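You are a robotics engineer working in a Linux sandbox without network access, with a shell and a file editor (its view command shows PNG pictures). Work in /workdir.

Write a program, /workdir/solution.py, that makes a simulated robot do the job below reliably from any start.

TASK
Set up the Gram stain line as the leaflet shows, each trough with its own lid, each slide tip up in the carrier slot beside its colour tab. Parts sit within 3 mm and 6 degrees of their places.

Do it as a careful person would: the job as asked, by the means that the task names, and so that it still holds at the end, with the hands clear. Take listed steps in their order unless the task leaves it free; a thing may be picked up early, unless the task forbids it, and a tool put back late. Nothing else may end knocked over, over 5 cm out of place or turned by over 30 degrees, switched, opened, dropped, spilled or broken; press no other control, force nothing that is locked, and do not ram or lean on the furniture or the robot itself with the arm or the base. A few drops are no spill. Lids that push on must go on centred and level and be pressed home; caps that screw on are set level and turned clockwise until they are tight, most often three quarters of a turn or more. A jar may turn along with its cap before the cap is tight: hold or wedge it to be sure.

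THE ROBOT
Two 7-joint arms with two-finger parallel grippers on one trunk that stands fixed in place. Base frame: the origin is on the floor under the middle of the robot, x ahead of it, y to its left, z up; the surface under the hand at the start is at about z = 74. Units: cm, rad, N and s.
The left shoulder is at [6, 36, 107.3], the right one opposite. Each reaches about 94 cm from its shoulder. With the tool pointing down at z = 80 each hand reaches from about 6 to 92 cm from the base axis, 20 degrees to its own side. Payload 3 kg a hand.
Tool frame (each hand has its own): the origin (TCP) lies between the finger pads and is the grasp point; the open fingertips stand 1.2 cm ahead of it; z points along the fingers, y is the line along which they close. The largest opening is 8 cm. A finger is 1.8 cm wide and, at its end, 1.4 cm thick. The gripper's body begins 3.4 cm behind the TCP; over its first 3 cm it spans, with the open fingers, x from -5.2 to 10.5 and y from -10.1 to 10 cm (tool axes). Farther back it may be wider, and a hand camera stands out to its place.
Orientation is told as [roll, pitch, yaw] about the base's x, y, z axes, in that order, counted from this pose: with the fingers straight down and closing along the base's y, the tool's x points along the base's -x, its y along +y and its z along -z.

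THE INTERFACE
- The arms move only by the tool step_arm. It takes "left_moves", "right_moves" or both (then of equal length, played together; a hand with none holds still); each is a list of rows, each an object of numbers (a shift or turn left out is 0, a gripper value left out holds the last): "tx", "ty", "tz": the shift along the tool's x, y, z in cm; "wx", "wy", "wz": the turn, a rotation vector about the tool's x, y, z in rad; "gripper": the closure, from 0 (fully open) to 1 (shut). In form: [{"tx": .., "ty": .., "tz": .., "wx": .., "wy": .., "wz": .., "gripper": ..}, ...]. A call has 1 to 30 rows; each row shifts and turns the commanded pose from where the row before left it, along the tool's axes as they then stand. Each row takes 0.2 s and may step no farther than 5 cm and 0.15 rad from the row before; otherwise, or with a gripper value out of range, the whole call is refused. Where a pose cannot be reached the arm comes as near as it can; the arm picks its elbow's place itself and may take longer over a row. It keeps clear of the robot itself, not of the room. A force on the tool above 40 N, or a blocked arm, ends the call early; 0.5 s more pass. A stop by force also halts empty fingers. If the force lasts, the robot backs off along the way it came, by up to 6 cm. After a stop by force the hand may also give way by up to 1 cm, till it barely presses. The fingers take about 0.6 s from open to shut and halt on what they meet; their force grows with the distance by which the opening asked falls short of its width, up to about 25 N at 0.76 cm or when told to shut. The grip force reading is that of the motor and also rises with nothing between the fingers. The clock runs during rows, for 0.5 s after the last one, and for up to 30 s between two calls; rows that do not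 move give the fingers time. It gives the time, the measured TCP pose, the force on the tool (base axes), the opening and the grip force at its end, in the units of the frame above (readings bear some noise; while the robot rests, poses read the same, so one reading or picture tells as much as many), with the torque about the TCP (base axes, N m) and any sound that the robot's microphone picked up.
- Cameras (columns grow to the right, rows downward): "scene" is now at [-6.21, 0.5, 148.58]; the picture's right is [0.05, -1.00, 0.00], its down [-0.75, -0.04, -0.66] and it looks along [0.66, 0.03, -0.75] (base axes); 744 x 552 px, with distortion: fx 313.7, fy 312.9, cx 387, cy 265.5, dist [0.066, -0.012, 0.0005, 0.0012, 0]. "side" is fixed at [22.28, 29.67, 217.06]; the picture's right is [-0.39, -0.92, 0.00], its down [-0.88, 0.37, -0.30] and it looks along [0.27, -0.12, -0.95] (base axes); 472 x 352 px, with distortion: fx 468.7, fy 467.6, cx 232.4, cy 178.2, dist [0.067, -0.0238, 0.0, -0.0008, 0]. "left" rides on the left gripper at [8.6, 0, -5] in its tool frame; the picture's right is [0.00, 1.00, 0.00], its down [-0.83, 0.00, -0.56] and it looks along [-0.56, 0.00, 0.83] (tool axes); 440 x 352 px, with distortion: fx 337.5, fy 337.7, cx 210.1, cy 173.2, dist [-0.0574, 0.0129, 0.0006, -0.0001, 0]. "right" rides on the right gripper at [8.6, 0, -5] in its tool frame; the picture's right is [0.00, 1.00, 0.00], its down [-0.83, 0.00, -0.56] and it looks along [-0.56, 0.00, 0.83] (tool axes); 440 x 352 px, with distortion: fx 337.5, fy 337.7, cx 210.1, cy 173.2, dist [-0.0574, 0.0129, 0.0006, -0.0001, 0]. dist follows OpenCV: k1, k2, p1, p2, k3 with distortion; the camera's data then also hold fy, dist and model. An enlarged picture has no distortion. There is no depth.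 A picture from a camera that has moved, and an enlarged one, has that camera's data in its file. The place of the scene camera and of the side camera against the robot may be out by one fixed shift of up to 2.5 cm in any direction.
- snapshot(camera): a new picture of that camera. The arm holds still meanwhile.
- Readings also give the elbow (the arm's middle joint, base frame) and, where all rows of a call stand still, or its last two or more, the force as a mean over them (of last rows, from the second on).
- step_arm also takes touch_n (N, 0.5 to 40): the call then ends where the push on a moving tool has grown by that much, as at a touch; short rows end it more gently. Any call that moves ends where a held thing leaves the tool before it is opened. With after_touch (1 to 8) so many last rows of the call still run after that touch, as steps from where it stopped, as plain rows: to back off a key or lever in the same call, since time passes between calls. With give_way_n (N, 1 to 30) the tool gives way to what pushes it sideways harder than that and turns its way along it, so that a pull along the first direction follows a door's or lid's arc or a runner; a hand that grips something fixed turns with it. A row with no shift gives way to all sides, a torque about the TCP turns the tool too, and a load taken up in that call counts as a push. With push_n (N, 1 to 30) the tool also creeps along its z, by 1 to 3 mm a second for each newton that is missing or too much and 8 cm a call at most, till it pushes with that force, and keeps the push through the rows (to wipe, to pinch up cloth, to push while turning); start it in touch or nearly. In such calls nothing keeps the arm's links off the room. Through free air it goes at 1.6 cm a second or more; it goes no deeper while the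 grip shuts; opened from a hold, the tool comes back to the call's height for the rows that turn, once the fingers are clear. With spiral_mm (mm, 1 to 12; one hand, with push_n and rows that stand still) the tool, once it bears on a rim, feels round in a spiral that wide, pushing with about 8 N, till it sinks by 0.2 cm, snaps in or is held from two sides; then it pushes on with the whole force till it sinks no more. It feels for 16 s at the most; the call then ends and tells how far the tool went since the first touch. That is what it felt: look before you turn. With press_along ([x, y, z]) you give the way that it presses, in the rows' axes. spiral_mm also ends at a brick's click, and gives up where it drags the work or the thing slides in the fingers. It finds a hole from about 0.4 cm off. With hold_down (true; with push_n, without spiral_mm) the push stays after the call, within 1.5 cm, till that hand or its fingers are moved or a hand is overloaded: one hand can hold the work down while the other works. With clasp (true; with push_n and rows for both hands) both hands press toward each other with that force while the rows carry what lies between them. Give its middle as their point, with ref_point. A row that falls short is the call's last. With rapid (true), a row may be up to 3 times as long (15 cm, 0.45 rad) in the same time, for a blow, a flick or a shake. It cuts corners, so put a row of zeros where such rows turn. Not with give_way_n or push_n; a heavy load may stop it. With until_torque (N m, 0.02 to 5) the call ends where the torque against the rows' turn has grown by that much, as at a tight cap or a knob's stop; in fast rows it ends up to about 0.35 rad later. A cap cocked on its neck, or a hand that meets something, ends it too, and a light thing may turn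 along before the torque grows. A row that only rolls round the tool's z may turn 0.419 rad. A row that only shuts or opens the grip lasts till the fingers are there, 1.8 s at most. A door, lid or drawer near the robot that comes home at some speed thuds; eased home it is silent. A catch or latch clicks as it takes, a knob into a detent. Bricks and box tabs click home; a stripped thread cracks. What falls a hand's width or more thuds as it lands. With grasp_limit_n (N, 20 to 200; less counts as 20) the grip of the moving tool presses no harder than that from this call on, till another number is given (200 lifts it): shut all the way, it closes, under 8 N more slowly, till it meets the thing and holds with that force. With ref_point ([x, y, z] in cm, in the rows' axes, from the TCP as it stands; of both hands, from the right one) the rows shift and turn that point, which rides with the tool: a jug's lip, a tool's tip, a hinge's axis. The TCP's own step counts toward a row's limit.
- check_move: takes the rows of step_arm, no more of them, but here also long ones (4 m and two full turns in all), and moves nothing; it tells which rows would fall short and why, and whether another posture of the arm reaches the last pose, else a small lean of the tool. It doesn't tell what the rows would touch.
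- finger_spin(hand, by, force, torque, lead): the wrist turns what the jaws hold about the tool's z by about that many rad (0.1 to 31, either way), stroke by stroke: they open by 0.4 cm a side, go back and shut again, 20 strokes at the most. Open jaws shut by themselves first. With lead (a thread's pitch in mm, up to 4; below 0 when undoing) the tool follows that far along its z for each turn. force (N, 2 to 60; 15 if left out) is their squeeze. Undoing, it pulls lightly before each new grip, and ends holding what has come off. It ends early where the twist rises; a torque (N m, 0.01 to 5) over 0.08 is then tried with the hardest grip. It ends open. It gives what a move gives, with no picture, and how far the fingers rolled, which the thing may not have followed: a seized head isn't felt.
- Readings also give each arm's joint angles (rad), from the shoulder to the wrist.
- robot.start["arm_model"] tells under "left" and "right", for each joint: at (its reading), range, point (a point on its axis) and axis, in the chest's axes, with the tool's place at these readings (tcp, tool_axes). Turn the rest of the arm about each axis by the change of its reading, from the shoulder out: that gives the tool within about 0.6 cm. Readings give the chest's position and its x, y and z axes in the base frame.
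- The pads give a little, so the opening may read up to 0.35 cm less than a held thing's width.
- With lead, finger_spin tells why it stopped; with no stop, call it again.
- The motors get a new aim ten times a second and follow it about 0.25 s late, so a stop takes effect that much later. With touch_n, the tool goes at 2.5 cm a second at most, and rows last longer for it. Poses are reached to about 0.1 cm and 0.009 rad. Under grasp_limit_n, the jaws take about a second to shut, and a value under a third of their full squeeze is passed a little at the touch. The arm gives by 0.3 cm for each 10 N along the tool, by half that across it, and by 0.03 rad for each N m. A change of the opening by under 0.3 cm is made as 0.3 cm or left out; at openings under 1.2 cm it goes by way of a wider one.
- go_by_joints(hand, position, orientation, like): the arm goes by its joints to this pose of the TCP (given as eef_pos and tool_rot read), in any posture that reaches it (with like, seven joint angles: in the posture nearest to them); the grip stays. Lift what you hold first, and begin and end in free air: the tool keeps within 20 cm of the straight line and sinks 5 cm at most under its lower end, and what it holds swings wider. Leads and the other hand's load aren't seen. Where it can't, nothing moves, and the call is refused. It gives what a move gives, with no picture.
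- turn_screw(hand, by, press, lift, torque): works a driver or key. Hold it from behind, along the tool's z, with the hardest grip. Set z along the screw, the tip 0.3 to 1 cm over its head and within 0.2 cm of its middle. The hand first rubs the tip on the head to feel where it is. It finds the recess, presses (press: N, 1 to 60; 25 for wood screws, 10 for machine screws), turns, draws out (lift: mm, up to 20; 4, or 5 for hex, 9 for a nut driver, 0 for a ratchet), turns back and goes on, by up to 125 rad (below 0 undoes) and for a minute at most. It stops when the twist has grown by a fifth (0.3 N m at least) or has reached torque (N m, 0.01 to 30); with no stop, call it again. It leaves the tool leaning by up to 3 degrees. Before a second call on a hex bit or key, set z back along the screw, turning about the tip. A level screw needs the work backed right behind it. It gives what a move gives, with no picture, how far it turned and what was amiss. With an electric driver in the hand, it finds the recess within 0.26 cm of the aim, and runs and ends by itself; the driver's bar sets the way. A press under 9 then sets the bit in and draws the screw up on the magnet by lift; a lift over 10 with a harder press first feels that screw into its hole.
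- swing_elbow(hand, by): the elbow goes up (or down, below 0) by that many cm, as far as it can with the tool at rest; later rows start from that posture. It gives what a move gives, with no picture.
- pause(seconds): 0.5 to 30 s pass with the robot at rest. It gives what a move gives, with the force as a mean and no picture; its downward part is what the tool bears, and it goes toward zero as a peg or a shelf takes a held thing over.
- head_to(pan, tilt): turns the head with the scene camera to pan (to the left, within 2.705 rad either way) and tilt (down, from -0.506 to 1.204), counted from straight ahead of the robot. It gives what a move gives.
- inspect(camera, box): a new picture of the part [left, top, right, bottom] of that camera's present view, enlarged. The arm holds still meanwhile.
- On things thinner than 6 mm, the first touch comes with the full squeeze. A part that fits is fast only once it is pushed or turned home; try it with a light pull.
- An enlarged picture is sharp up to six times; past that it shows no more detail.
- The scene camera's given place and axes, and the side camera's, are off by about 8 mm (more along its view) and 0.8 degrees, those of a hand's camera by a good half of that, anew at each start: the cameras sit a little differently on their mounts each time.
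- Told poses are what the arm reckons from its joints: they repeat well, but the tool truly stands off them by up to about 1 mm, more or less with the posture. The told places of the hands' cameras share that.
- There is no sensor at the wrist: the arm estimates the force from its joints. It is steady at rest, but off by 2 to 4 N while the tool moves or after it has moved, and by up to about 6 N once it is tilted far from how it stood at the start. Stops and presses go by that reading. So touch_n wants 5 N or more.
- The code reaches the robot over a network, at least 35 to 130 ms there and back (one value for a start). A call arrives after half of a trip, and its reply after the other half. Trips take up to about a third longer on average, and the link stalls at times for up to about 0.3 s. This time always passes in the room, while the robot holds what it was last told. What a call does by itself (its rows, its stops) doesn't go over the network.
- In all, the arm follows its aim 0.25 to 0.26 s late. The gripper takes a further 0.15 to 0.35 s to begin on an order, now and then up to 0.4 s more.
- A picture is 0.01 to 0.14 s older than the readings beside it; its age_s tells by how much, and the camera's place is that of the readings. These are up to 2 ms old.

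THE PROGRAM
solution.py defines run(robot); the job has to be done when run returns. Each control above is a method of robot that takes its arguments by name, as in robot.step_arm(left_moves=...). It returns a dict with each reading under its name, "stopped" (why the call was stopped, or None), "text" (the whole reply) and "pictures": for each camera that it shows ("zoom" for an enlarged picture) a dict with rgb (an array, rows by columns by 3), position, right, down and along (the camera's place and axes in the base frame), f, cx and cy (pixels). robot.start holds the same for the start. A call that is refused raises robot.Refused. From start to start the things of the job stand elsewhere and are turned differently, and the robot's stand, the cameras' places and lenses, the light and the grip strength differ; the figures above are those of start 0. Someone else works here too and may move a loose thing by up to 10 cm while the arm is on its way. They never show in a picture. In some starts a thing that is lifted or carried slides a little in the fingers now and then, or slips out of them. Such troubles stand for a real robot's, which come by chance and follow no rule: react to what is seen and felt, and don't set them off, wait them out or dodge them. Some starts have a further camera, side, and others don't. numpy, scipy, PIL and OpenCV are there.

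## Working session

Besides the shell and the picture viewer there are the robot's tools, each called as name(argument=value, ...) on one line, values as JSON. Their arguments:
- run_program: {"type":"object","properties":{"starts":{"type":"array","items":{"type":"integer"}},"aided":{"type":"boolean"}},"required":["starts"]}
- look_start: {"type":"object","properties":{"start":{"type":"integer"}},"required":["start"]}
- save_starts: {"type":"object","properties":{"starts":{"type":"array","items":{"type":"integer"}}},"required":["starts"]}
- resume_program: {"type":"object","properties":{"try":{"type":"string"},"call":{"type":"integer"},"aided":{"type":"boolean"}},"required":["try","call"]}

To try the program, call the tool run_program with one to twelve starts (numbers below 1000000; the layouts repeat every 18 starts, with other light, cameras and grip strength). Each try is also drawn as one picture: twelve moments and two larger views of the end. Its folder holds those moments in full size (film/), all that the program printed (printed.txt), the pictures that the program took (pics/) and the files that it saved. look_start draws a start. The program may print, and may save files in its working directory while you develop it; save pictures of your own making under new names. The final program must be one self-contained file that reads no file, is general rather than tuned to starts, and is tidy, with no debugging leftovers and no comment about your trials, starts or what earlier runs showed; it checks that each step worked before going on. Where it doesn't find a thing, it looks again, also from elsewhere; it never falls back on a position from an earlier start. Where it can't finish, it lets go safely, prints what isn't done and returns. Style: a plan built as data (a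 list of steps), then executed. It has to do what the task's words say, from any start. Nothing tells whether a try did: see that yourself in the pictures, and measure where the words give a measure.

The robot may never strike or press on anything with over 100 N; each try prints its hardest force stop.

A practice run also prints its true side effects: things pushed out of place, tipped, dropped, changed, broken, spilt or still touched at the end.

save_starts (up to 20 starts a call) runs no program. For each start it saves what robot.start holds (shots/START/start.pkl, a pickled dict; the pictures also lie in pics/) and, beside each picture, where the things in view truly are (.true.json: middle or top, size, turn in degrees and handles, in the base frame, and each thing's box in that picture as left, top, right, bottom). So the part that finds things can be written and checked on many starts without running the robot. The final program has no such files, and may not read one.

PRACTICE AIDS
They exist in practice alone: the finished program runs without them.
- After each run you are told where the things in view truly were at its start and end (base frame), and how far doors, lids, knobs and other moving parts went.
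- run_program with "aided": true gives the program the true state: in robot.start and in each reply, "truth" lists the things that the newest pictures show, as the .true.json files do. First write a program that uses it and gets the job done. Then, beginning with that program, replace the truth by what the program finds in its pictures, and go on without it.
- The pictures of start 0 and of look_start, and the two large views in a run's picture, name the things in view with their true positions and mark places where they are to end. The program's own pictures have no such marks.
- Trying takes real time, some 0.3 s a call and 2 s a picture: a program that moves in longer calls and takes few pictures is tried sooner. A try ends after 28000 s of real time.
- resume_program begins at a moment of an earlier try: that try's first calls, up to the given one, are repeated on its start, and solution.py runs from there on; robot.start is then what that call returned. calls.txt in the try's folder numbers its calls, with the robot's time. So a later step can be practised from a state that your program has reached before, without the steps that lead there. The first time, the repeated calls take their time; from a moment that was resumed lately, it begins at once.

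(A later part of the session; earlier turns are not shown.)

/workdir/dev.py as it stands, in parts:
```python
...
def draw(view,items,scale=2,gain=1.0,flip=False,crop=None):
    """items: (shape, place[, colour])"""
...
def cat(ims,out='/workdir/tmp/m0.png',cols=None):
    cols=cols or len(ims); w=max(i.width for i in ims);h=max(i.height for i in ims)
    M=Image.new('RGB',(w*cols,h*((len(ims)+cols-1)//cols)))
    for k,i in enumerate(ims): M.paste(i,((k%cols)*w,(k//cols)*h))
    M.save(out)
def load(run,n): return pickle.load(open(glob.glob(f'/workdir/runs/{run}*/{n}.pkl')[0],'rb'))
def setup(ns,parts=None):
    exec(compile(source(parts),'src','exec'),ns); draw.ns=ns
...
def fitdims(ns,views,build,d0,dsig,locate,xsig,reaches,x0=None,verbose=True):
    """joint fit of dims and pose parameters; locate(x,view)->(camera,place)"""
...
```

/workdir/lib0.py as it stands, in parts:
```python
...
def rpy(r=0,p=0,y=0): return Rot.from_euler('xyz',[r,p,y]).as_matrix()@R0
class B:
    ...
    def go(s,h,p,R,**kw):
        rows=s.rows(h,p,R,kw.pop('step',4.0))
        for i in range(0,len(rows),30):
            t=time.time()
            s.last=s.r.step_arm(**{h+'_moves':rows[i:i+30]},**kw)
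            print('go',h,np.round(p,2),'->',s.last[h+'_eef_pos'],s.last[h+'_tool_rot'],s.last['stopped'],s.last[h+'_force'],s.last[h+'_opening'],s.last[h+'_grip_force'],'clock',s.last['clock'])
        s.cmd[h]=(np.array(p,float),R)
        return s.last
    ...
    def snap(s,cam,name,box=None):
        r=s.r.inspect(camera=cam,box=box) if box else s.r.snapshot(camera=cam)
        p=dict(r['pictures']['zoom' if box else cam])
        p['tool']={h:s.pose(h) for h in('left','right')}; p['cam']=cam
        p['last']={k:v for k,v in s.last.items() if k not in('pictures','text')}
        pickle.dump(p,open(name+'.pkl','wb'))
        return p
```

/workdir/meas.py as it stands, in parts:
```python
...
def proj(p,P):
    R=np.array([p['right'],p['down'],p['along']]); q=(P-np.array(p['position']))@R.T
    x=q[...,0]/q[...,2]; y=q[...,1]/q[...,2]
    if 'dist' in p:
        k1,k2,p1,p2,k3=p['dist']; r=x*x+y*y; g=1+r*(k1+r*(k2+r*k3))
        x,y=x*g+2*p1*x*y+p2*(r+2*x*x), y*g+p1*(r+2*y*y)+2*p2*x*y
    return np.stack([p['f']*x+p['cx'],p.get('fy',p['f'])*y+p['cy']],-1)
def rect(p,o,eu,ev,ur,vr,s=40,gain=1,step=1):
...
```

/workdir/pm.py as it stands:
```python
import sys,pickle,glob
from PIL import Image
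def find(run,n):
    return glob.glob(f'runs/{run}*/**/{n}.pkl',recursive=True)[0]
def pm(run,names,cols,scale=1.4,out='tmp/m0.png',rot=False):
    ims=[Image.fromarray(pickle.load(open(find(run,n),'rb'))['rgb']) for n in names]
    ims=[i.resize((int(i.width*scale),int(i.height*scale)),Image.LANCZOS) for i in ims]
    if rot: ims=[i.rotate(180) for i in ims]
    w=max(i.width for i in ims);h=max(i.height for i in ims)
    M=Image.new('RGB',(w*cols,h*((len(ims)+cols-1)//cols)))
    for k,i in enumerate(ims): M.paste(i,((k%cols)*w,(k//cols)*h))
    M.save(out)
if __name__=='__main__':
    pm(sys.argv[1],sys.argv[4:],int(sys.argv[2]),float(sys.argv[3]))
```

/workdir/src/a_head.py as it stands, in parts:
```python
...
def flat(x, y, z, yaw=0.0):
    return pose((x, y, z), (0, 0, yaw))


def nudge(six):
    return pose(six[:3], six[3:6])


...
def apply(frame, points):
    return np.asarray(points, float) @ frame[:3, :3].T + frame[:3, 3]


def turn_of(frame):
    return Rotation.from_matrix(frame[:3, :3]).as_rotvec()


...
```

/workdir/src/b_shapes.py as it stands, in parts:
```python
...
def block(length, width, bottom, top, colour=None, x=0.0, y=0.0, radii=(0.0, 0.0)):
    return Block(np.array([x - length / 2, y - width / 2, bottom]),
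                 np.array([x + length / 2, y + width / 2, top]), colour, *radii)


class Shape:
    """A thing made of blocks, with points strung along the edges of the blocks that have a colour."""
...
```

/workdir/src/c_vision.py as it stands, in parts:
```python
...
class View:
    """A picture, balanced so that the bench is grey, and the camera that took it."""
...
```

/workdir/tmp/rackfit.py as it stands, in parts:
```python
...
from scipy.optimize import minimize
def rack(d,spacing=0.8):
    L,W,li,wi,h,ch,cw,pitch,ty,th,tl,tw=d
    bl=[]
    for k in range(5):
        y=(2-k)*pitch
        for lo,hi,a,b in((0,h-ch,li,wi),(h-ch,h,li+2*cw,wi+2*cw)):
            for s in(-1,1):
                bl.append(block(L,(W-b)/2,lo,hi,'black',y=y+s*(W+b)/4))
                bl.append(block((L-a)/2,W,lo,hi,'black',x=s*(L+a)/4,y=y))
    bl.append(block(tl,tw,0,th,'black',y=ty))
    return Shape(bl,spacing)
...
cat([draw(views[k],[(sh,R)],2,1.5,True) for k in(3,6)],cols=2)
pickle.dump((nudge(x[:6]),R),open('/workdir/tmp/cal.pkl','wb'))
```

run_program(starts=[0])

```text
start 0: the program ran to its end; ended at 103 s after 75 calls; force stops 0; side effects: none; picture: runs/005_start0/film.png
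truly, at the start (base frame, cm): purple stain trough middle [70.1, -30.6, 77.0], turned 160.0 degrees; purple trough lid middle [74.0, 47.6, 75.3], turned -179.0 degrees; brown stain trough middle [47.3, 33.7, 77.0], turned -166.0 degrees; brown trough lid middle [52.3, -38.5, 75.3], turned 76.0 degrees; white stain trough middle [72.2, -17.1, 77.0], turned -51.0 degrees; white trough lid middle [59.9, 39.0, 75.3], turned 178.0 degrees; red stain trough middle [54.3, 52.5, 77.0], turned 35.0 degrees; red trough lid middle [50.8, -17.0, 75.3], turned 80.0 degrees; drip pan middle [45.9, 21.6, 75.1], turned -75.0 degrees; slide carrier middle [45.6, 10.3, 75.7], turned -177.0 degrees; green-tipped slide middle [72.5, 6.2, 78.6], turned -90.0 degrees; pink-tipped slide middle [72.5, 23.0, 78.6], turned -90.0 degrees; blue-tipped slide middle [72.5, -5.0, 78.6], turned -90.0 degrees; yellow-tipped slide middle [72.3, 11.8, 78.6], turned -90.0 degrees; orange-tipped slide middle [72.5, 17.4, 78.6], turned -90.0 degrees; white-tipped slide middle [72.3, 0.6, 78.6], turned -90.0 degrees
truly, at the end (base frame, cm): purple stain trough middle [70.1, -30.6, 77.0], turned 160.0 degrees; purple trough lid middle [74.0, 47.6, 75.3], turned -179.0 degrees; brown stain trough middle [47.3, 33.7, 77.0], turned -166.0 degrees; brown trough lid middle [48.0, -45.7, 75.3], turned 79.0 degrees; white stain trough middle [72.2, -17.1, 77.0], turned -51.0 degrees; white trough lid middle [59.9, 39.0, 75.3], turned 178.0 degrees; red stain trough middle [54.3, 52.5, 77.0], turned 35.0 degrees; red trough lid middle [50.8, -17.0, 75.3], turned 80.0 degrees; drip pan middle [45.9, 21.6, 75.1], turned -75.0 degrees; slide carrier middle [45.6, 10.3, 75.7], turned -177.0 degrees; green-tipped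 slide middle [72.5, 6.2, 78.6], turned -90.0 degrees; pink-tipped slide middle [72.5, 23.0, 78.6], turned -90.0 degrees; blue-tipped slide middle [72.6, -5.0, 78.6], turned -90.0 degrees; yellow-tipped slide middle [72.3, 11.8, 78.6], turned -90.0 degrees; orange-tipped slide middle [72.5, 17.4, 78.6], turned -90.0 degrees; white-tipped slide middle [72.3, 0.6, 78.6], turned -90.0 degrees
2, -1.564] None [-2.0, 1.1, 0.8] 8.0 0.1 clock 52.2
go right [50 -8 95] -> [49.99, -7.96, 95.04] [-0.005, -0.002, 1.566] None [0.6, -0.6, -1.5] 2.54 20.0 clock 55.3
go left [ 50  35 100] -> [49.92, 35.04, 100.18] [0.002, 0.0, 0.0] None [-1.3, -1.5, -0.5] 8.0 0.1 clock 58.7
go right [72.55 -5.   88.  ] -> [72.54, -5.06, 87.94] [-0.007, 0.003, -0.003] None [-0.2, -1.0, -0.6] 2.54 20.4 clock 61.7
go right [72.55 -5.   88.  ] -> [72.57, -5.03, 87.91] [0.0, 0.004, 0.004] None [0.7, -0.5, -1.0] 2.54 20.1 clock 62.5
go right [72.55 -5.   81.5 ] -> [72.59, -4.96, 82.04] [0.002, -0.003, -0.004] stopped in row 2 (right hand): the force on the tool changed by as much as was asked; the commanded pose now lies on the row's line, as far along as the tool got [-0.2, -0.2, -1.2] 2.54 20.0 clock 65.8
grip 4 3.94 0.0 67.0
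go right [72.55 -5.   88.  ] -> [72.53, -5.04, 87.94] [0.0, -0.005, -0.004] None [0.5, -1.0, -2.0] 3.94 0.0 clock 68.0
grip 8 7.94 0.0 69.2
go right [57.95  0.   96.36] -> [57.95, -0.04, 96.4] [0.0, 0.302, 0.009] None [0.2, -1.2, -2.3] 7.94 0.0 clock 70.8
go right [56.21 -4.   86.21] -> [56.23, -4.02, 86.31] [0.004, -0.094, -0.005] None [0.7, 0.6, -0.5] 7.94 0.1 clock 72.2
go right [64.33 -2.   88.02] -> [64.34, -2.0, 87.92] [-0.004, 0.599, 0.0] None [0.3, -0.5, 0.2] 7.94 0.1 clock 74.2
go right [59.19  7.09 91.44] -> [59.18, 7.08, 91.53] [0.003, 0.199, -1.209] None [0.2, -1.6, -1.6] 7.94 0.0 clock 76.7
go right [59.19 -2.09 91.44] -> [59.2, -2.01, 91.43] [0.004, 0.203, 1.211] None [1.1, -0.8, -1.0] 7.94 0.1 clock 81.1
go right [61.65 -1.51 91.44] -> [61.74, -1.51, 91.44] [-0.002, 0.202, 2.4] None [-0.2, -0.9, 0.4] 7.94 0.1 clock 83.6
go right [70.51  0.   88.74] -> [70.41, 0.04, 88.7] [-0.002, 0.1, 0.0] None [-0.6, -1.0, -1.6] 7.94 0.0 clock 87.9
go right [72.    0.88 88.8 ] -> [72.04, 0.77, 88.84] [0.0, 0.295, 1.571] None [-0.5, -1.6, -0.4] 7.94 0.1 clock 91.1
go right [49.91 10.3  83.02] -> [50.01, 10.31, 83.08] [-0.003, 0.595, -0.002] None [1.0, 0.0, -1.0] 7.94 0.1 clock 94.2
go right [45.6  14.61 83.02] -> [47.4, 12.87, 83.01] [0.007, 0.603, 0.937] None [0.5, 0.0, 0.0] 7.94 0.1 clock 97.0
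go right [43.86  8.5  85.68] -> [47.28, 12.75, 83.02] [0.0, 0.588, 0.932] None [0.9, -0.5, -0.8] 7.94 0.1 clock 98.0
go right [ 66.21 -30.6   88.21] -> [66.06, -30.63, 88.12] [0.005, -0.103, -0.005] None [-0.5, 0.0, -1.2] 7.94 0.0 clock 101.0
go right [ 70.79 -29.37  87.89] -> [70.78, -29.41, 87.95] [-0.001, 0.304, 1.002] None [-1.3, -1.7, -0.9] 7.94 0.1 clock 103.3
```

```bash
cd /workdir; head -50 runs/005_start0/printed.txt | cut -c1-260 | grep -v '^left_\|chest\|elbow'; python3 -c "
from pm import pm
pm('005',['lid0','lid1','lid2','lid_side','sl0','sl1','sl2','sl3','sl_side','sl_face','car1z','car2z'],4,1.05,rot=True)"
```

```text
go left [ 50  35 100] -> [50.06, 35.02, 100.06] [-0.002, -0.004, 0.0] None [-0.3, -1.5, -0.4] 8.0 0.0 clock 1.2
go right [ 52.3 -38.5  82. ] -> [52.31, -38.53, 82.04] [0.004, -0.002, -0.244] None [1.0, -1.8, -0.3] 8.0 0.1 clock 3.2
go right [ 52.3 -38.5  82. ] -> [52.3, -38.49, 82.02] [-0.007, 0.0, -0.244] None [0.7, -1.4, -1.3] 8.0 0.1 clock 4.0
go right [ 52.3 -38.5  82. ] -> [52.29, -38.49, 81.91] [0.002, 0.002, -0.244] None [0.5, -1.1, -0.9] 8.0 0.0 clock 4.8
grip 3 2.98 0.0 6.4
go right [ 52.3 -38.5  76.4] -> [52.32, -38.52, 76.5] [0.002, 0.002, -0.244] None [0.0, -1.4, 0.7] 2.98 0.0 clock 9.2
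grip 0 0.0 19.2 10.4
go right [ 52.3 -38.5  80. ] -> [52.25, -38.49, 79.96] [-0.004, -0.003, -0.246] None [-0.5, -0.8, -0.6] 0.0 19.5 clock 11.5
go right [ 52.3 -38.5  84. ] -> [52.25, -38.49, 84.01] [-0.004, -0.003, -0.244] None [0.6, 0.1, -1.2] 0.0 19.3 clock 12.7
go right [ 52.3 -38.5  90. ] -> [52.33, -38.56, 90.07] [0.005, 0.0, -0.246] None [1.2, 0.1, -0.9] 0.0 19.4 clock 13.9
go right [ 50 -28  92] -> [50.04, -28.02, 91.92] [0.0, 0.004, -0.001] None [0.6, -1.0, -0.9] 0.0 19.1 clock 15.1
go left [ 50  10 100] -> [49.9, 9.94, 100.02] [0.003, 0.004, -1.576] None [-0.1, -0.1, 0.9] 8.0 0.1 clock 18.2
go left [ 50.   -11.99  94.85] -> [50.11, -11.91, 94.94] [0.002, -0.969, -1.569] None [-1.9, 1.0, 0.4] 8.0 0.1 clock 20.2
go right [ 50 -28  92] -> [50.08, -27.95, 91.98] [0.0, 0.004, 1.58] None [-0.2, -0.2, -1.0] 0.0 19.9 clock 23.3
go right [ 52.3 -38.5  80. ] -> [52.23, -38.6, 79.96] [0.005, -0.002, -0.258] None [1.2, -1.5, 1.3] 0.0 19.8 clock 26.8
go right [ 52.3 -38.5  75.5] -> [52.33, -38.48, 75.5] [-0.004, -0.002, -0.245] None [0.6, -0.6, 0.5] 0.0 19.5 clock 29.2
clock: 29.2
right_eef_pos: [52.33, -38.48, 75.5]
right_tool_rot: [-0.004, -0.002, -0.245]
right_force: [0.6, -0.6, 0.5]
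right_moment: [0.12, 0.07, -0.15]
right_opening: 0.0
right_grip_force: 19.5
right_joint angles: [0.087, 0.463, -0.101, 2.466, 0.194, 0.216, 0.049]
right joints allow a turn about the tool's z of: [2.618, -4.712]
head pan, tilt: [0.049, 0.845]
grip 3 3.01 0.1 30.4
go right [ 52.3 -38.5  90. ] -> [52.3, -38.47, 90.02] [-0.005, -0.002, -0.244] None [1.3, -0.2, -0.1] 3.01 0.0 clock 31.8
go left [ 50  35 100] -> [49.95, 34.88, 99.84] [-0.002, -0.002, 0.002] None [0.1, 0.0, -0.9] 8.0 0.2 clock 35.7
go right [72.55 -5.   88.  ] -> [72.62, -5.04, 88.25] [0.005, 0.002, -0.002] None [-0.2, -1.2, -1.0] 3.01 0.1 clock 38.3
grip 4 4.0 0.1 39.5
go right [72.55 -5.   85.  ] -> [72.6, -5.02, 85.0] [-0.001, 0.002, -0.002] None [0.4, -0.8, -1.7] 4.0 0.0 clock 40.5
go right [72.55 -5.   82.  ] -> [72.56, -5.0, 82.03] [-0.001, 0.0, 0.0] None [0.8, 0.0, 0.4] 4.0 0.0 clock 42.4
grip 0 2.54 19.3 44.0
go right [72.55 -5.   88.  ] -> [72.57, -5.04, 88.02] [-0.002, 0.009, 0.0] None [0.1, -1.4, 1.0] 2.54 20.0 clock 45.4
go right [62 -5 88] -> [61.98, -5.08, 87.96] [0.005, 0.0, -0.002] None [0.7, -0.1, -0.2] 2.54 19.8 clock 46.7
go right [50 -8 95] -> [50.02, -7.96, 94.91] [0.002, -0.004, 0.0] None [0.8, -0.6, -1.0] 2.54 20.0 clock 48.2
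go left [50.    8.01 96.35] -> [49.97, 8.14, 96.32] [-0.007, -0.972, -1.564] None [-2.0, 1.1, 0.8] 8.0 0.1 clock 52.2
go right [50 -8 95] -> [49.99, -7.96, 95.04] [-0.005, -0.002, 1.566] None [0.6, -0.6, -1.5] 2.54 20.0 clock 55.3
```

View /workdir/tmp/m0.png

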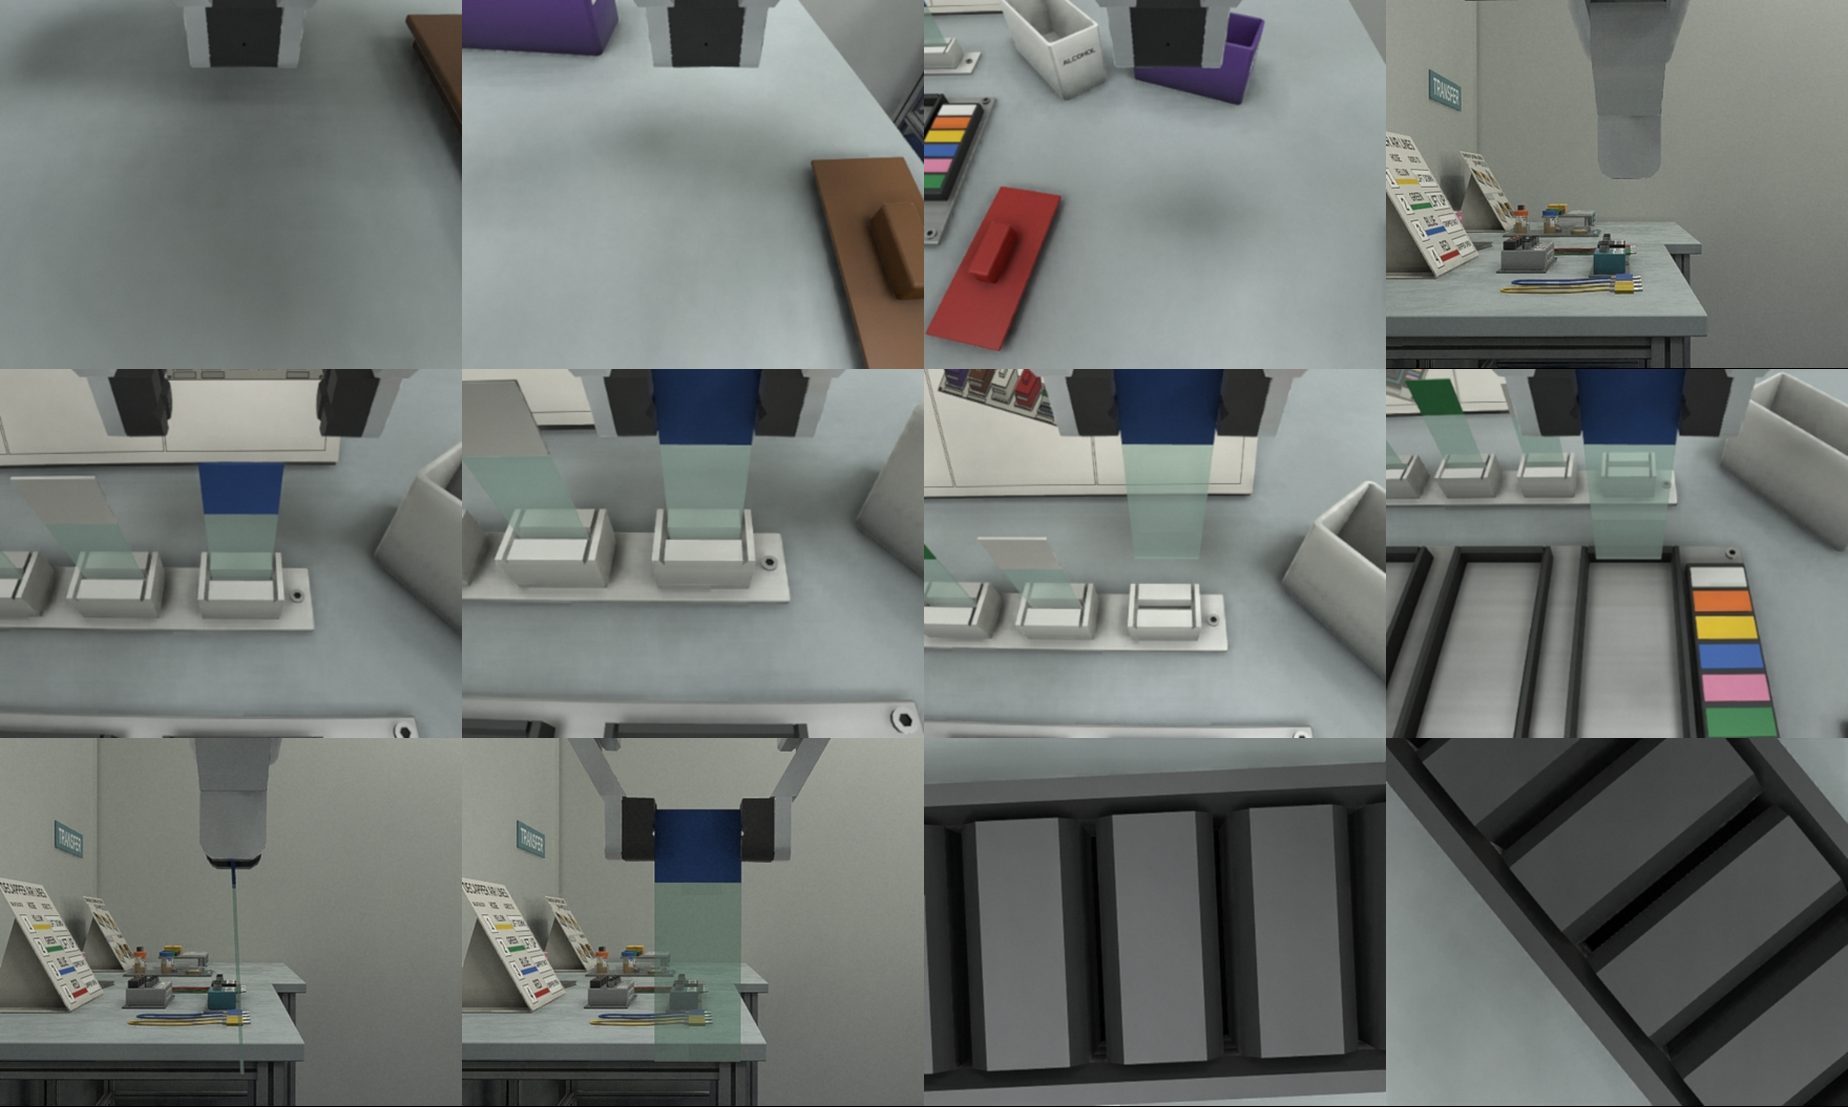

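```bash
cd /workdir; cat > tmp/dims.py <<'EOF'
import sys; sys.path.insert(0,'/workdir')
from dev import *
setup(globals(),'abc')
src=open('/workdir/tmp/rackfit.py').read()
exec(src[src.index('def rack'):src.index('views=')])
fing=Shape([block(2.6,3.2,-3.4,1.3,y=s*5.3) for s in(-1,1)])
MOUNT=np.eye(4); MOUNT[:3,:3]=Rotation.from_matrix(np.array([[0,1,0],[-.8271,0,-.562],[-.562,0,.8271]]).T).as_matrix(); MOUNT[:3,3]=[8.615,0,-5]
def V(run,n,bl=True):
    p=load(run,n); v=View(p,np.eye(4),(150,160,158)); v.p=p
    if bl: v.blockers=[(fing,v.told@inv(MOUNT),0.3)]
    return v
E=[]
for run,ns,h in(('004',[f'L{k}' for k in range(8)]+['pan1','pan2','tr1','tr2'],'left'),('005',[f'R{k}' for k in range(8)]+['sl0','sl1','sl2','car1','car1z','tr1'],'right')):
    for n in ns:
        v=V(run,n); T=np.eye(4); T[:3,3],T[:3,:3]=v.p['tool'][h]; e=inv(T)@v.told@inv(MOUNT); E.append(np.r_[e[:3,3],turn_of(e)*100])
E=np.array(E); print(E.mean(0),E.std(0))
views=[V('005',f'R{k}') for k in range(6)]
R0=flat(60.25,10.14,74.4)
loc=lambda x,v:(v.told@nudge(x[:6]),R0@flat(*x[6:10]))
d0=np.array([ 11.746,5.757,10.897,4.866,1.124,0.3,0.12,7.604,-20.163,0.939,9.565,3.227])
x,s=fit([(v,rack(d0),lambda x,v=v:loc(x,v)) for v in views],[.5,.5,.5,.01,.01,.01,.3,.3,.1,.01],(12,9,6,4,3)); print(x,s)
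d,x=fitdims(globals(),views,rack,d0,[.2,.2,.2,.2,.3,0,0,.2,.5,.5,.3,.3],loc,[.5,.5,.5,.01,.01,.01,1,1,.5,.02],(5,4,3,2,2),x)
print(loc(x,views[0])[1][:3,3])
CR=nudge(x[:6]); pickle.dump(CR,open('/workdir/tmp/calR.pkl','wb'))
import meas
def cal(v,C):
    p=dict(v.p); T=v.told@C; p['position']=T[:3,3]; p['right'],p['down'],p['along']=T[:3,:3].T; return p
CL=pickle.load(open('/workdir/tmp/cal.pkl','rb'))[0]
a=meas.rect(cal(V('005','car1z'),CR),[0,0,77.4],[0,1,0],[1,0,0],(12.5,8),(48,43.5),130,1.8)
b=meas.rect(cal(V('005','sl_face'),CL),[0,-7.96,0],[1,0,0],[0,0,1],(54,46),(97,87),60,1.3)
c=meas.rect(cal(V('005','R7'),CR),[0,0,76.4],[0,1,0],[1,0,0],(4,-8),(76,68),60,1)
cat([a,b,c])
EOF
python3 tmp/dims.py
```

```text
[ 0.016  0.004 -0.003 -0.105 -0.053  0.018] [0.057 0.056 0.043 0.127 0.118 0.138]
[ 0.109  0.025  0.518 -0.004  0.003 -0.004 -0.172 -0.001  0.105 -0.001] [0.9716224670410156, 0.8727607131004333, 0.91678386926651, 0.9562335014343262, 0.8826673030853271, 0.8560798764228821]
dims [ 11.757   5.763  10.909   4.882   1.108   0.3     0.12    7.602 -20.093   1.004   9.522   3.343] 
 sd  [0.017 0.01  0.017 0.01  0.015 0.008 0.026 0.045 0.032 0.033] 
 x [ 0.115  0.024  0.521 -0.004  0.003 -0.004 -0.169 -0.002  0.107 -0.002] 
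 med [0.268 0.355 0.437 0.3   0.217 0.181]
[60.081 10.138 74.507]
```

View /workdir/tmp/m0.png

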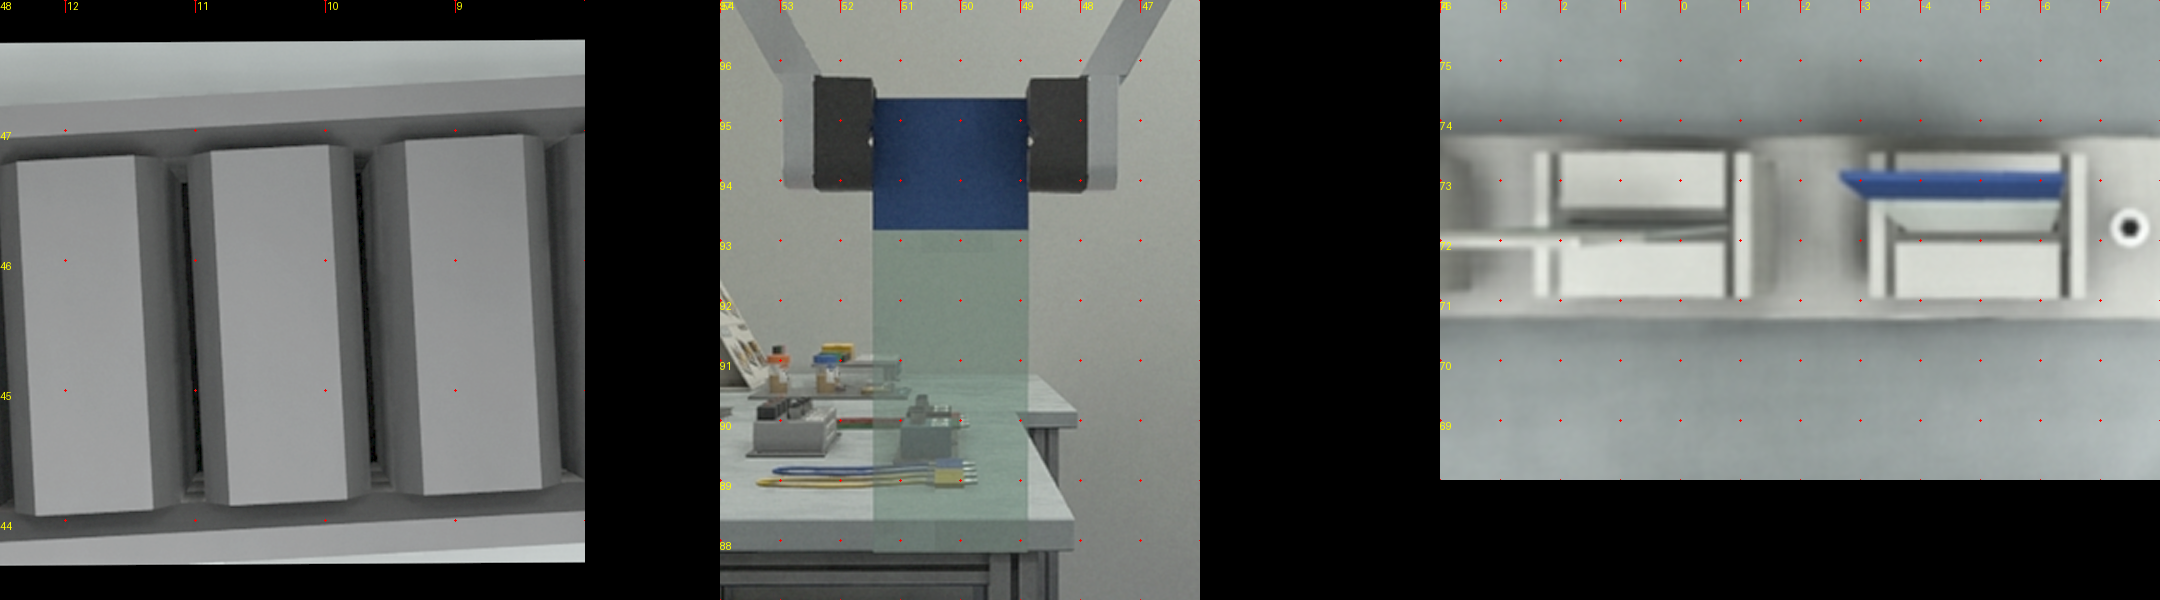

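```bash
cd /workdir; cat > tmp/dims2.py <<'EOF'
import sys; sys.path.insert(0,'/workdir')
from dev import *
setup(globals(),'abc')
src=open('/workdir/tmp/dims.py').read()
exec(src[src.index('fing='):src.index('E=[]')])
exec(src[src.index('import meas'):src.index('a=meas')])
CR=pickle.load(open('/workdir/tmp/calR.pkl','rb'))
ims=[]
def run(name,build,d0,ds,views,C,P,zs=0.0):
    loc=lambda x,v:(v.told@C,P@flat(*x))
    x,s=fit([(v,build(d0),lambda x,v=v:loc(x,v)) for v in views],[.3,.3,zs,.03],(9,6,4,3)); print(name,x,np.array(s))
    d,x=fitdims(globals(),views,build,np.array(d0),ds,loc,[.3,.3,zs,.03],(4,3,2,2),x)
    for v in views[:2]: ims.append(draw(v,[(build(d),loc(x,v)[1])],1,1.3,True))
    return loc(x,views[0])[1]
r=np.radians
PL=run('lid',lambda d:Shape([block(d[0],d[1],d[2],d[3],'brown',radii=(.1,.07))]),[10.8,4.8,.7,1.0],[.1,.1,.2,.2],[V('004','lid1'),V('004','lid2')],CR,flat(52.3,-38.5,74,r(76-90)))
run('trough',lambda d:Shape([block(d[0],d[1],0,d[2],'purple',radii=(d[3],d[4]))]),[10.8,4.8,6,.3,.12],[.1,.1,.2,.03,.1],[V('005','tr1'),V('005','tr2')],CR,flat(70.1,-30.6,74,r(70)),.2)
run('trough',lambda d:Shape([block(d[0],d[1],0,d[2],'brown',radii=(d[3],d[4]))]),[10.8,4.8,6,.3,.12],[.1,.1,.2,.03,.1],[V('004','tr1'),V('004','tr2'),V('004','pan1')],CL,flat(47.3,33.7,74,r(104)),.2)
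run('pan',lambda d:Shape([block(d[0],d[1],0,d[2],'teal',radii=(d[3],d[4]))]),[10.8,4.8,2.2,.3,.12],[.1,.1,.2,.03,.1],[V('004','pan1'),V('004','pan2'),V('004','tr1')],CL,flat(45.9,21.6,74,r(15)),.2)
run('carrier',lambda d:Shape([block(d[0],d[1],0,d[2],'black')]),[9.9,3.6,3.4],[.1,.1,.2],[V('005','car1'),V('005','car3'),V('004','car1'),V('004','car2')],CR,flat(45.6,10.3,74,r(93)),.2)
cat(ims,cols=5)
p=cal(V('004','lid2'),CR)
a=meas.rect(p,apply(PL,[0,-.7,0]),PL[:3,0],[0,0,1],(-6,6),(4,-1),70,1.8)
b=meas.rect(p,apply(PL,[0,-2.4,0]),PL[:3,0],[0,0,1],(-6,6),(4,-1),70,1.8)
c=meas.rect(cal(V('004','lid1'),CR),apply(PL,[0,0,2.6]),PL[:3,0],PL[:3,1],(-6,6),(2.5,-2.5),70,1.3)
d=meas.rect(cal(V('004','pan1'),CL),[45.9,21.6,76.2],flat(0,0,0,r(15))[:3,0],flat(0,0,0,r(15))[:3,1],(-6,6),(2.7,-2.7),70,1.3)
cat([a,b,c,d],'/workdir/tmp/m1.png',2)
EOF
python3 tmp/dims2.py
```

```text
lid [-0.103  0.017  0.     0.001] [1.    0.692]
dims [10.8    4.8    0.641  0.901] 
 sd  [0.1   0.1   0.028 0.013] 
 x [-0.102  0.022  0.     0.001] 
 med [0.229 0.255]
trough [ 0.018  0.126 -0.078 -0.012] [0.798 0.784]
dims [10.721  4.785  5.846  0.328  0.071] 
 sd  [0.022 0.015 0.09  0.027 0.075] 
 x [-0.022  0.134  0.056 -0.011] 
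 med [0.135 0.105]
trough [ 0.015 -0.036 -0.005  0.001] [1.    0.679 0.285]
dims [10.827  4.819  5.929  0.318  0.149] 
 sd  [0.032 0.016 0.111 0.029 0.079] 
 x [ 0.011 -0.038  0.052  0.001] 
 med [0.151 0.25  9.   ]
pan [ 0.061 -0.006 -0.08   0.009] [0.991 0.885 0.856]
dims [10.831  4.775  2.09   0.324  0.071] 
 sd  [0.02  0.017 0.103 0.027 0.075] 
 x [ 0.063 -0.004 -0.022  0.008] 
 med [0.124 0.275 0.287]
carrier [ 0.042  0.139 -0.07   0.001] [0.829 0.915 1.    0.851]
dims [9.928 3.612 3.366] 
 sd  [0.021 0.009 0.097] 
 x [ 0.046  0.138 -0.074  0.001] 
 med [0.341 0.246 0.274 0.269]
```

View /workdir/tmp/m1.png

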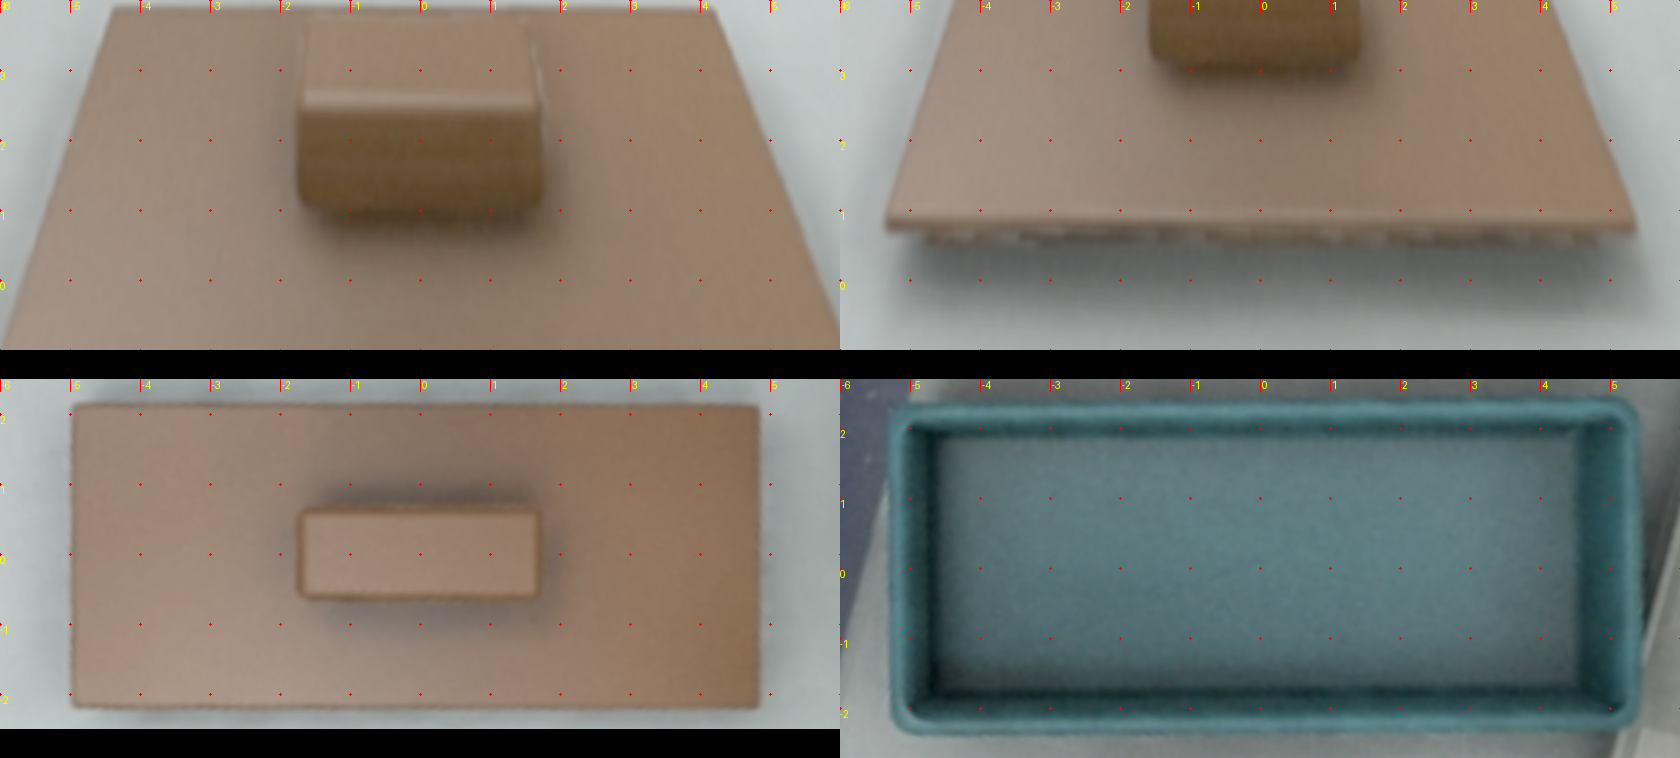

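```bash
cd /workdir; cat lib0.py > solution.py; cat >> solution.py <<'EOF'
def run(robot):
    b=B(robot)
    for rows in ([dict(tx=-10.),dict(tz=15.)],[dict(tx=-10.),dict(tz=15.),dict(tx=-30.),dict(tx=30.,wz=3.),dict(wz=2.)],[dict(ty=45.)]):
        r=robot.check_move(right_moves=rows); print({k:v for k,v in r.items()})
    b.go('left',[32,50,104],rpy())
    b.go('right',[60,-5,95],rpy())
    seq=[dict(tz=1.)]*3+[dict(tz=0.)]*2+[dict(tx=.1),dict(ty=.1),dict(tx=-.1),dict(ty=-.1)]+[dict(tz=2.),dict(tz=-2.)]*2+[dict(ty=4.),dict(tz=2.),dict(ty=-4.),dict(tz=-2.)]
    c=np.zeros(3)
    for m in seq:
        b.last=robot.step_arm(right_moves=[m]); c+=[-m.get('tx',0),m.get('ty',0),-m.get('tz',0)]
        p=robot.snapshot(camera='right')['pictures']['right']
        Rc=np.array([p['right'],p['down'],p['along']]).T; M=np.array([[0,1,0],[-.8271,0,-.562],[-.562,0,.8271]]).T
        R=Rc@M.T; t=p['position']-R@[8.615,0,-5]
        print(m,np.round(t-c-[60,-5,95],3),np.round(Rot.from_matrix(R@R0.T).as_rotvec(),4),np.round(np.array(b.last['right_eef_pos'])-t,2),b.last['right_tool_rot'],b.last['right_force'])
    b.go('right',[32,-50,104],rpy())
    b.snap('scene','s0')
    b.snap('scene','s1',[290,110,470,244])
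    b.snap('scene','s2',[310,200,430,289])
    r=robot.step_arm(right_moves=[dict(tx=0.),dict(tx=0.),dict(tx=0.)]); print(r['text'])
EOF
python3 - <<'EOF'
import pickle,numpy as np
s=pickle.load(open('/workdir/shots/0/start.pkl','rb'))
m=s['arm_model']['right'];P=np.array(m['point']);print([np.linalg.norm(P[i]-P[j]) for i,j in((1,3),(3,4),(5,6))],np.array(m['tcp'])-P[5])
EOF
df -h /workdir | tail -1
```

```text
[np.float64(32.655089955472484), np.float64(39.27653116047801), np.float64(13.854634603626321)] [  8.41   2.51 -20.71]
/dev/vda        252G  1.5G   80G   2% /
```

run_program(starts=[0])

```text
start 0: the program ran to its end; ended at 28 s after 44 calls; force stops 0; side effects: none; picture: runs/006_start0/film.png
truly, at the start (base frame, cm): purple stain trough middle [70.1, -30.6, 77.0], turned 160.0 degrees; purple trough lid middle [74.0, 47.6, 75.3], turned -179.0 degrees; brown stain trough middle [47.3, 33.7, 77.0], turned -166.0 degrees; brown trough lid middle [52.3, -38.5, 75.3], turned 76.0 degrees; white stain trough middle [72.2, -17.1, 77.0], turned -51.0 degrees; white trough lid middle [59.9, 39.0, 75.3], turned 178.0 degrees; red stain trough middle [54.3, 52.5, 77.0], turned 35.0 degrees; red trough lid middle [50.8, -17.0, 75.3], turned 80.0 degrees; drip pan middle [45.9, 21.6, 75.1], turned -75.0 degrees; slide carrier middle [45.6, 10.3, 75.7], turned -177.0 degrees; green-tipped slide middle [72.5, 6.2, 78.6], turned -90.0 degrees; pink-tipped slide middle [72.5, 23.0, 78.6], turned -90.0 degrees; blue-tipped slide middle [72.5, -5.0, 78.6], turned -90.0 degrees; yellow-tipped slide middle [72.3, 11.8, 78.6], turned -90.0 degrees; orange-tipped slide middle [72.5, 17.4, 78.6], turned -90.0 degrees; white-tipped slide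 middle [72.3, 0.6, 78.6], turned -90.0 degrees
truly, at the end (base frame, cm): purple stain trough middle [70.1, -30.6, 77.0], turned 160.0 degrees; purple trough lid middle [74.0, 47.6, 75.3], turned -179.0 degrees; brown stain trough middle [47.3, 33.7, 77.0], turned -166.0 degrees; brown trough lid middle [52.3, -38.5, 75.3], turned 76.0 degrees; white stain trough middle [72.2, -17.1, 77.0], turned -51.0 degrees; white trough lid middle [59.9, 39.0, 75.3], turned 178.0 degrees; red stain trough middle [54.3, 52.5, 77.0], turned 35.0 degrees; red trough lid middle [50.8, -17.0, 75.3], turned 80.0 degrees; drip pan middle [45.9, 21.6, 75.1], turned -75.0 degrees; slide carrier middle [45.6, 10.3, 75.7], turned -177.0 degrees; green-tipped slide middle [72.5, 6.2, 78.6], turned -90.0 degrees; pink-tipped slide middle [72.5, 23.0, 78.6], turned -90.0 degrees; blue-tipped slide middle [72.5, -5.0, 78.6], turned -90.0 degrees; yellow-tipped slide middle [72.3, 11.8, 78.6], turned -90.0 degrees; orange-tipped slide middle [72.5, 17.4, 78.6], turned -90.0 degrees; white-tipped slide middle [72.3, 0.6, 78.6], turned -90.0 degrees
06 0.05 0.04] [0.0, 0.0, 0.002] [-0.1, -1.3, -1.1]
{'tz': 0.0} [-0.027 -0.04   0.019] [0.0003 0.0002 0.001 ] [0.06 0.05 0.04] [0.0, 0.0, 0.002] [-0.1, -1.3, -1.1]
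{'tx': 0.1} [-0.025 -0.039  0.029] [0.0006 0.0001 0.001 ] [0.07 0.02 0.03] [0.0, 0.0, 0.002] [0.4, -1.0, -1.6]
{'ty': 0.1} [-0.036 -0.027  0.04 ] [ 0.0003 -0.      0.0013] [0.06 0.02 0.04] [0.0, 0.0, 0.002] [0.2, -1.1, -1.3]
{'tx': -0.1} [-0.017 -0.021  0.037] [0.0002 0.0004 0.001 ] [0.05 0.02 0.04] [0.0, 0.0, 0.002] [-0.5, -1.4, -0.7]
{'ty': -0.1} [-0.014 -0.021  0.042] [ 0.0004 -0.0002  0.0008] [0.04 0.02 0.02] [0.0, 0.0, 0.002] [-0.6, -1.8, -0.8]
{'tz': 2.0} [-0.018 -0.062 -0.045] [0.0007 0.0006 0.0017] [0.07 0.05 0.09] [0.0, 0.0, 0.002] [-0.1, -0.5, -0.4]
{'tz': -2.0} [-0.056 -0.087  0.01 ] [0.0003 0.     0.0014] [0.06 0.01 0.01] [-0.002, 0.0, 0.002] [0.2, -0.7, -0.3]
{'tz': 2.0} [-0.039 -0.029 -0.015] [0.0006 0.0006 0.001 ] [0.09 0.02 0.09] [0.0, 0.0, 0.002] [1.1, -0.3, 0.5]
{'tz': -2.0} [-0.073 -0.047 -0.036] [ 0.0007 -0.0004  0.0012] [ 0.09  0.02 -0.03] [-0.002, 0.0, 0.002] [0.7, -1.2, -1.3]
{'ty': 4.0} [ 0.013 -0.2   -0.014] [0.0005 0.0004 0.0008] [ 0.02  0.07 -0.01] [-0.002, 0.002, 0.002] [0.8, -0.6, -0.7]
{'tz': 2.0} [ 0.023 -0.07  -0.001] [0.0003 0.0002 0.001 ] [0.06 0.03 0.  ] [-0.002, 0.0, 0.002] [0.2, -1.6, -0.5]
{'ty': -4.0} [-0.046  0.093 -0.022] [0.0005 0.0003 0.0011] [0.07 0.01 0.01] [0.0, 0.0, 0.002] [1.6, -0.4, -0.1]
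{'tz': -2.0} [-0.056 -0.021 -0.052] [0.0004 0.0003 0.0009] [0.07 0.05 0.02] [0.0, 0.0, 0.002] [1.3, -1.1, -0.3]
go right [ 32 -50 104] -> [31.82, -49.94, 103.89] [0.004, -0.002, 0.003] None [1.2, -0.2, -0.4] 8.0 0.0 clock 26.2
clock: 27.7
left_eef_pos: [32.02, 49.99, 103.96]
left_tool_rot: [0.0, 0.0, 0.0]
left_force: [-1.2, 0.1, 1.0]
left_mean force: [-1.16, 0.12, 1.11]
left_moment: [0.05, -0.03, 0.11]
left_opening: 8.0
left_grip_force: 0.0
left_joint angles: [-0.215, -0.834, -0.276, 2.854, -0.227, 1.114, -0.3]
left_elbow: [-12.2, 34.31, 134.39]
right_eef_pos: [31.85, -49.96, 103.92]
right_tool_rot: [0.0, 0.001, 0.002]
right_force: [1.4, 0.1, -0.3]
right_mean force: [1.43, 0.13, -0.29]
right_moment: [-0.1, 0.2, -0.21]
right_opening: 8.0
right_grip_force: 0.1
right_joint angles: [-0.236, -0.836, -0.257, 2.857, -0.213, 1.114, -0.316]
right_elbow: [-12.09, -33.78, 134.41]
right joints allow a turn about the tool's z of: [3.491, -4.014]
chest position: [-0.01, 0.02, 107.32]
chest axes: [[1.0, 0.0, 0.0], [0.0, 1.0, 0.0], [0.0, 0.0, 1.0]]
head pan, tilt: [0.049, 0.845]
```

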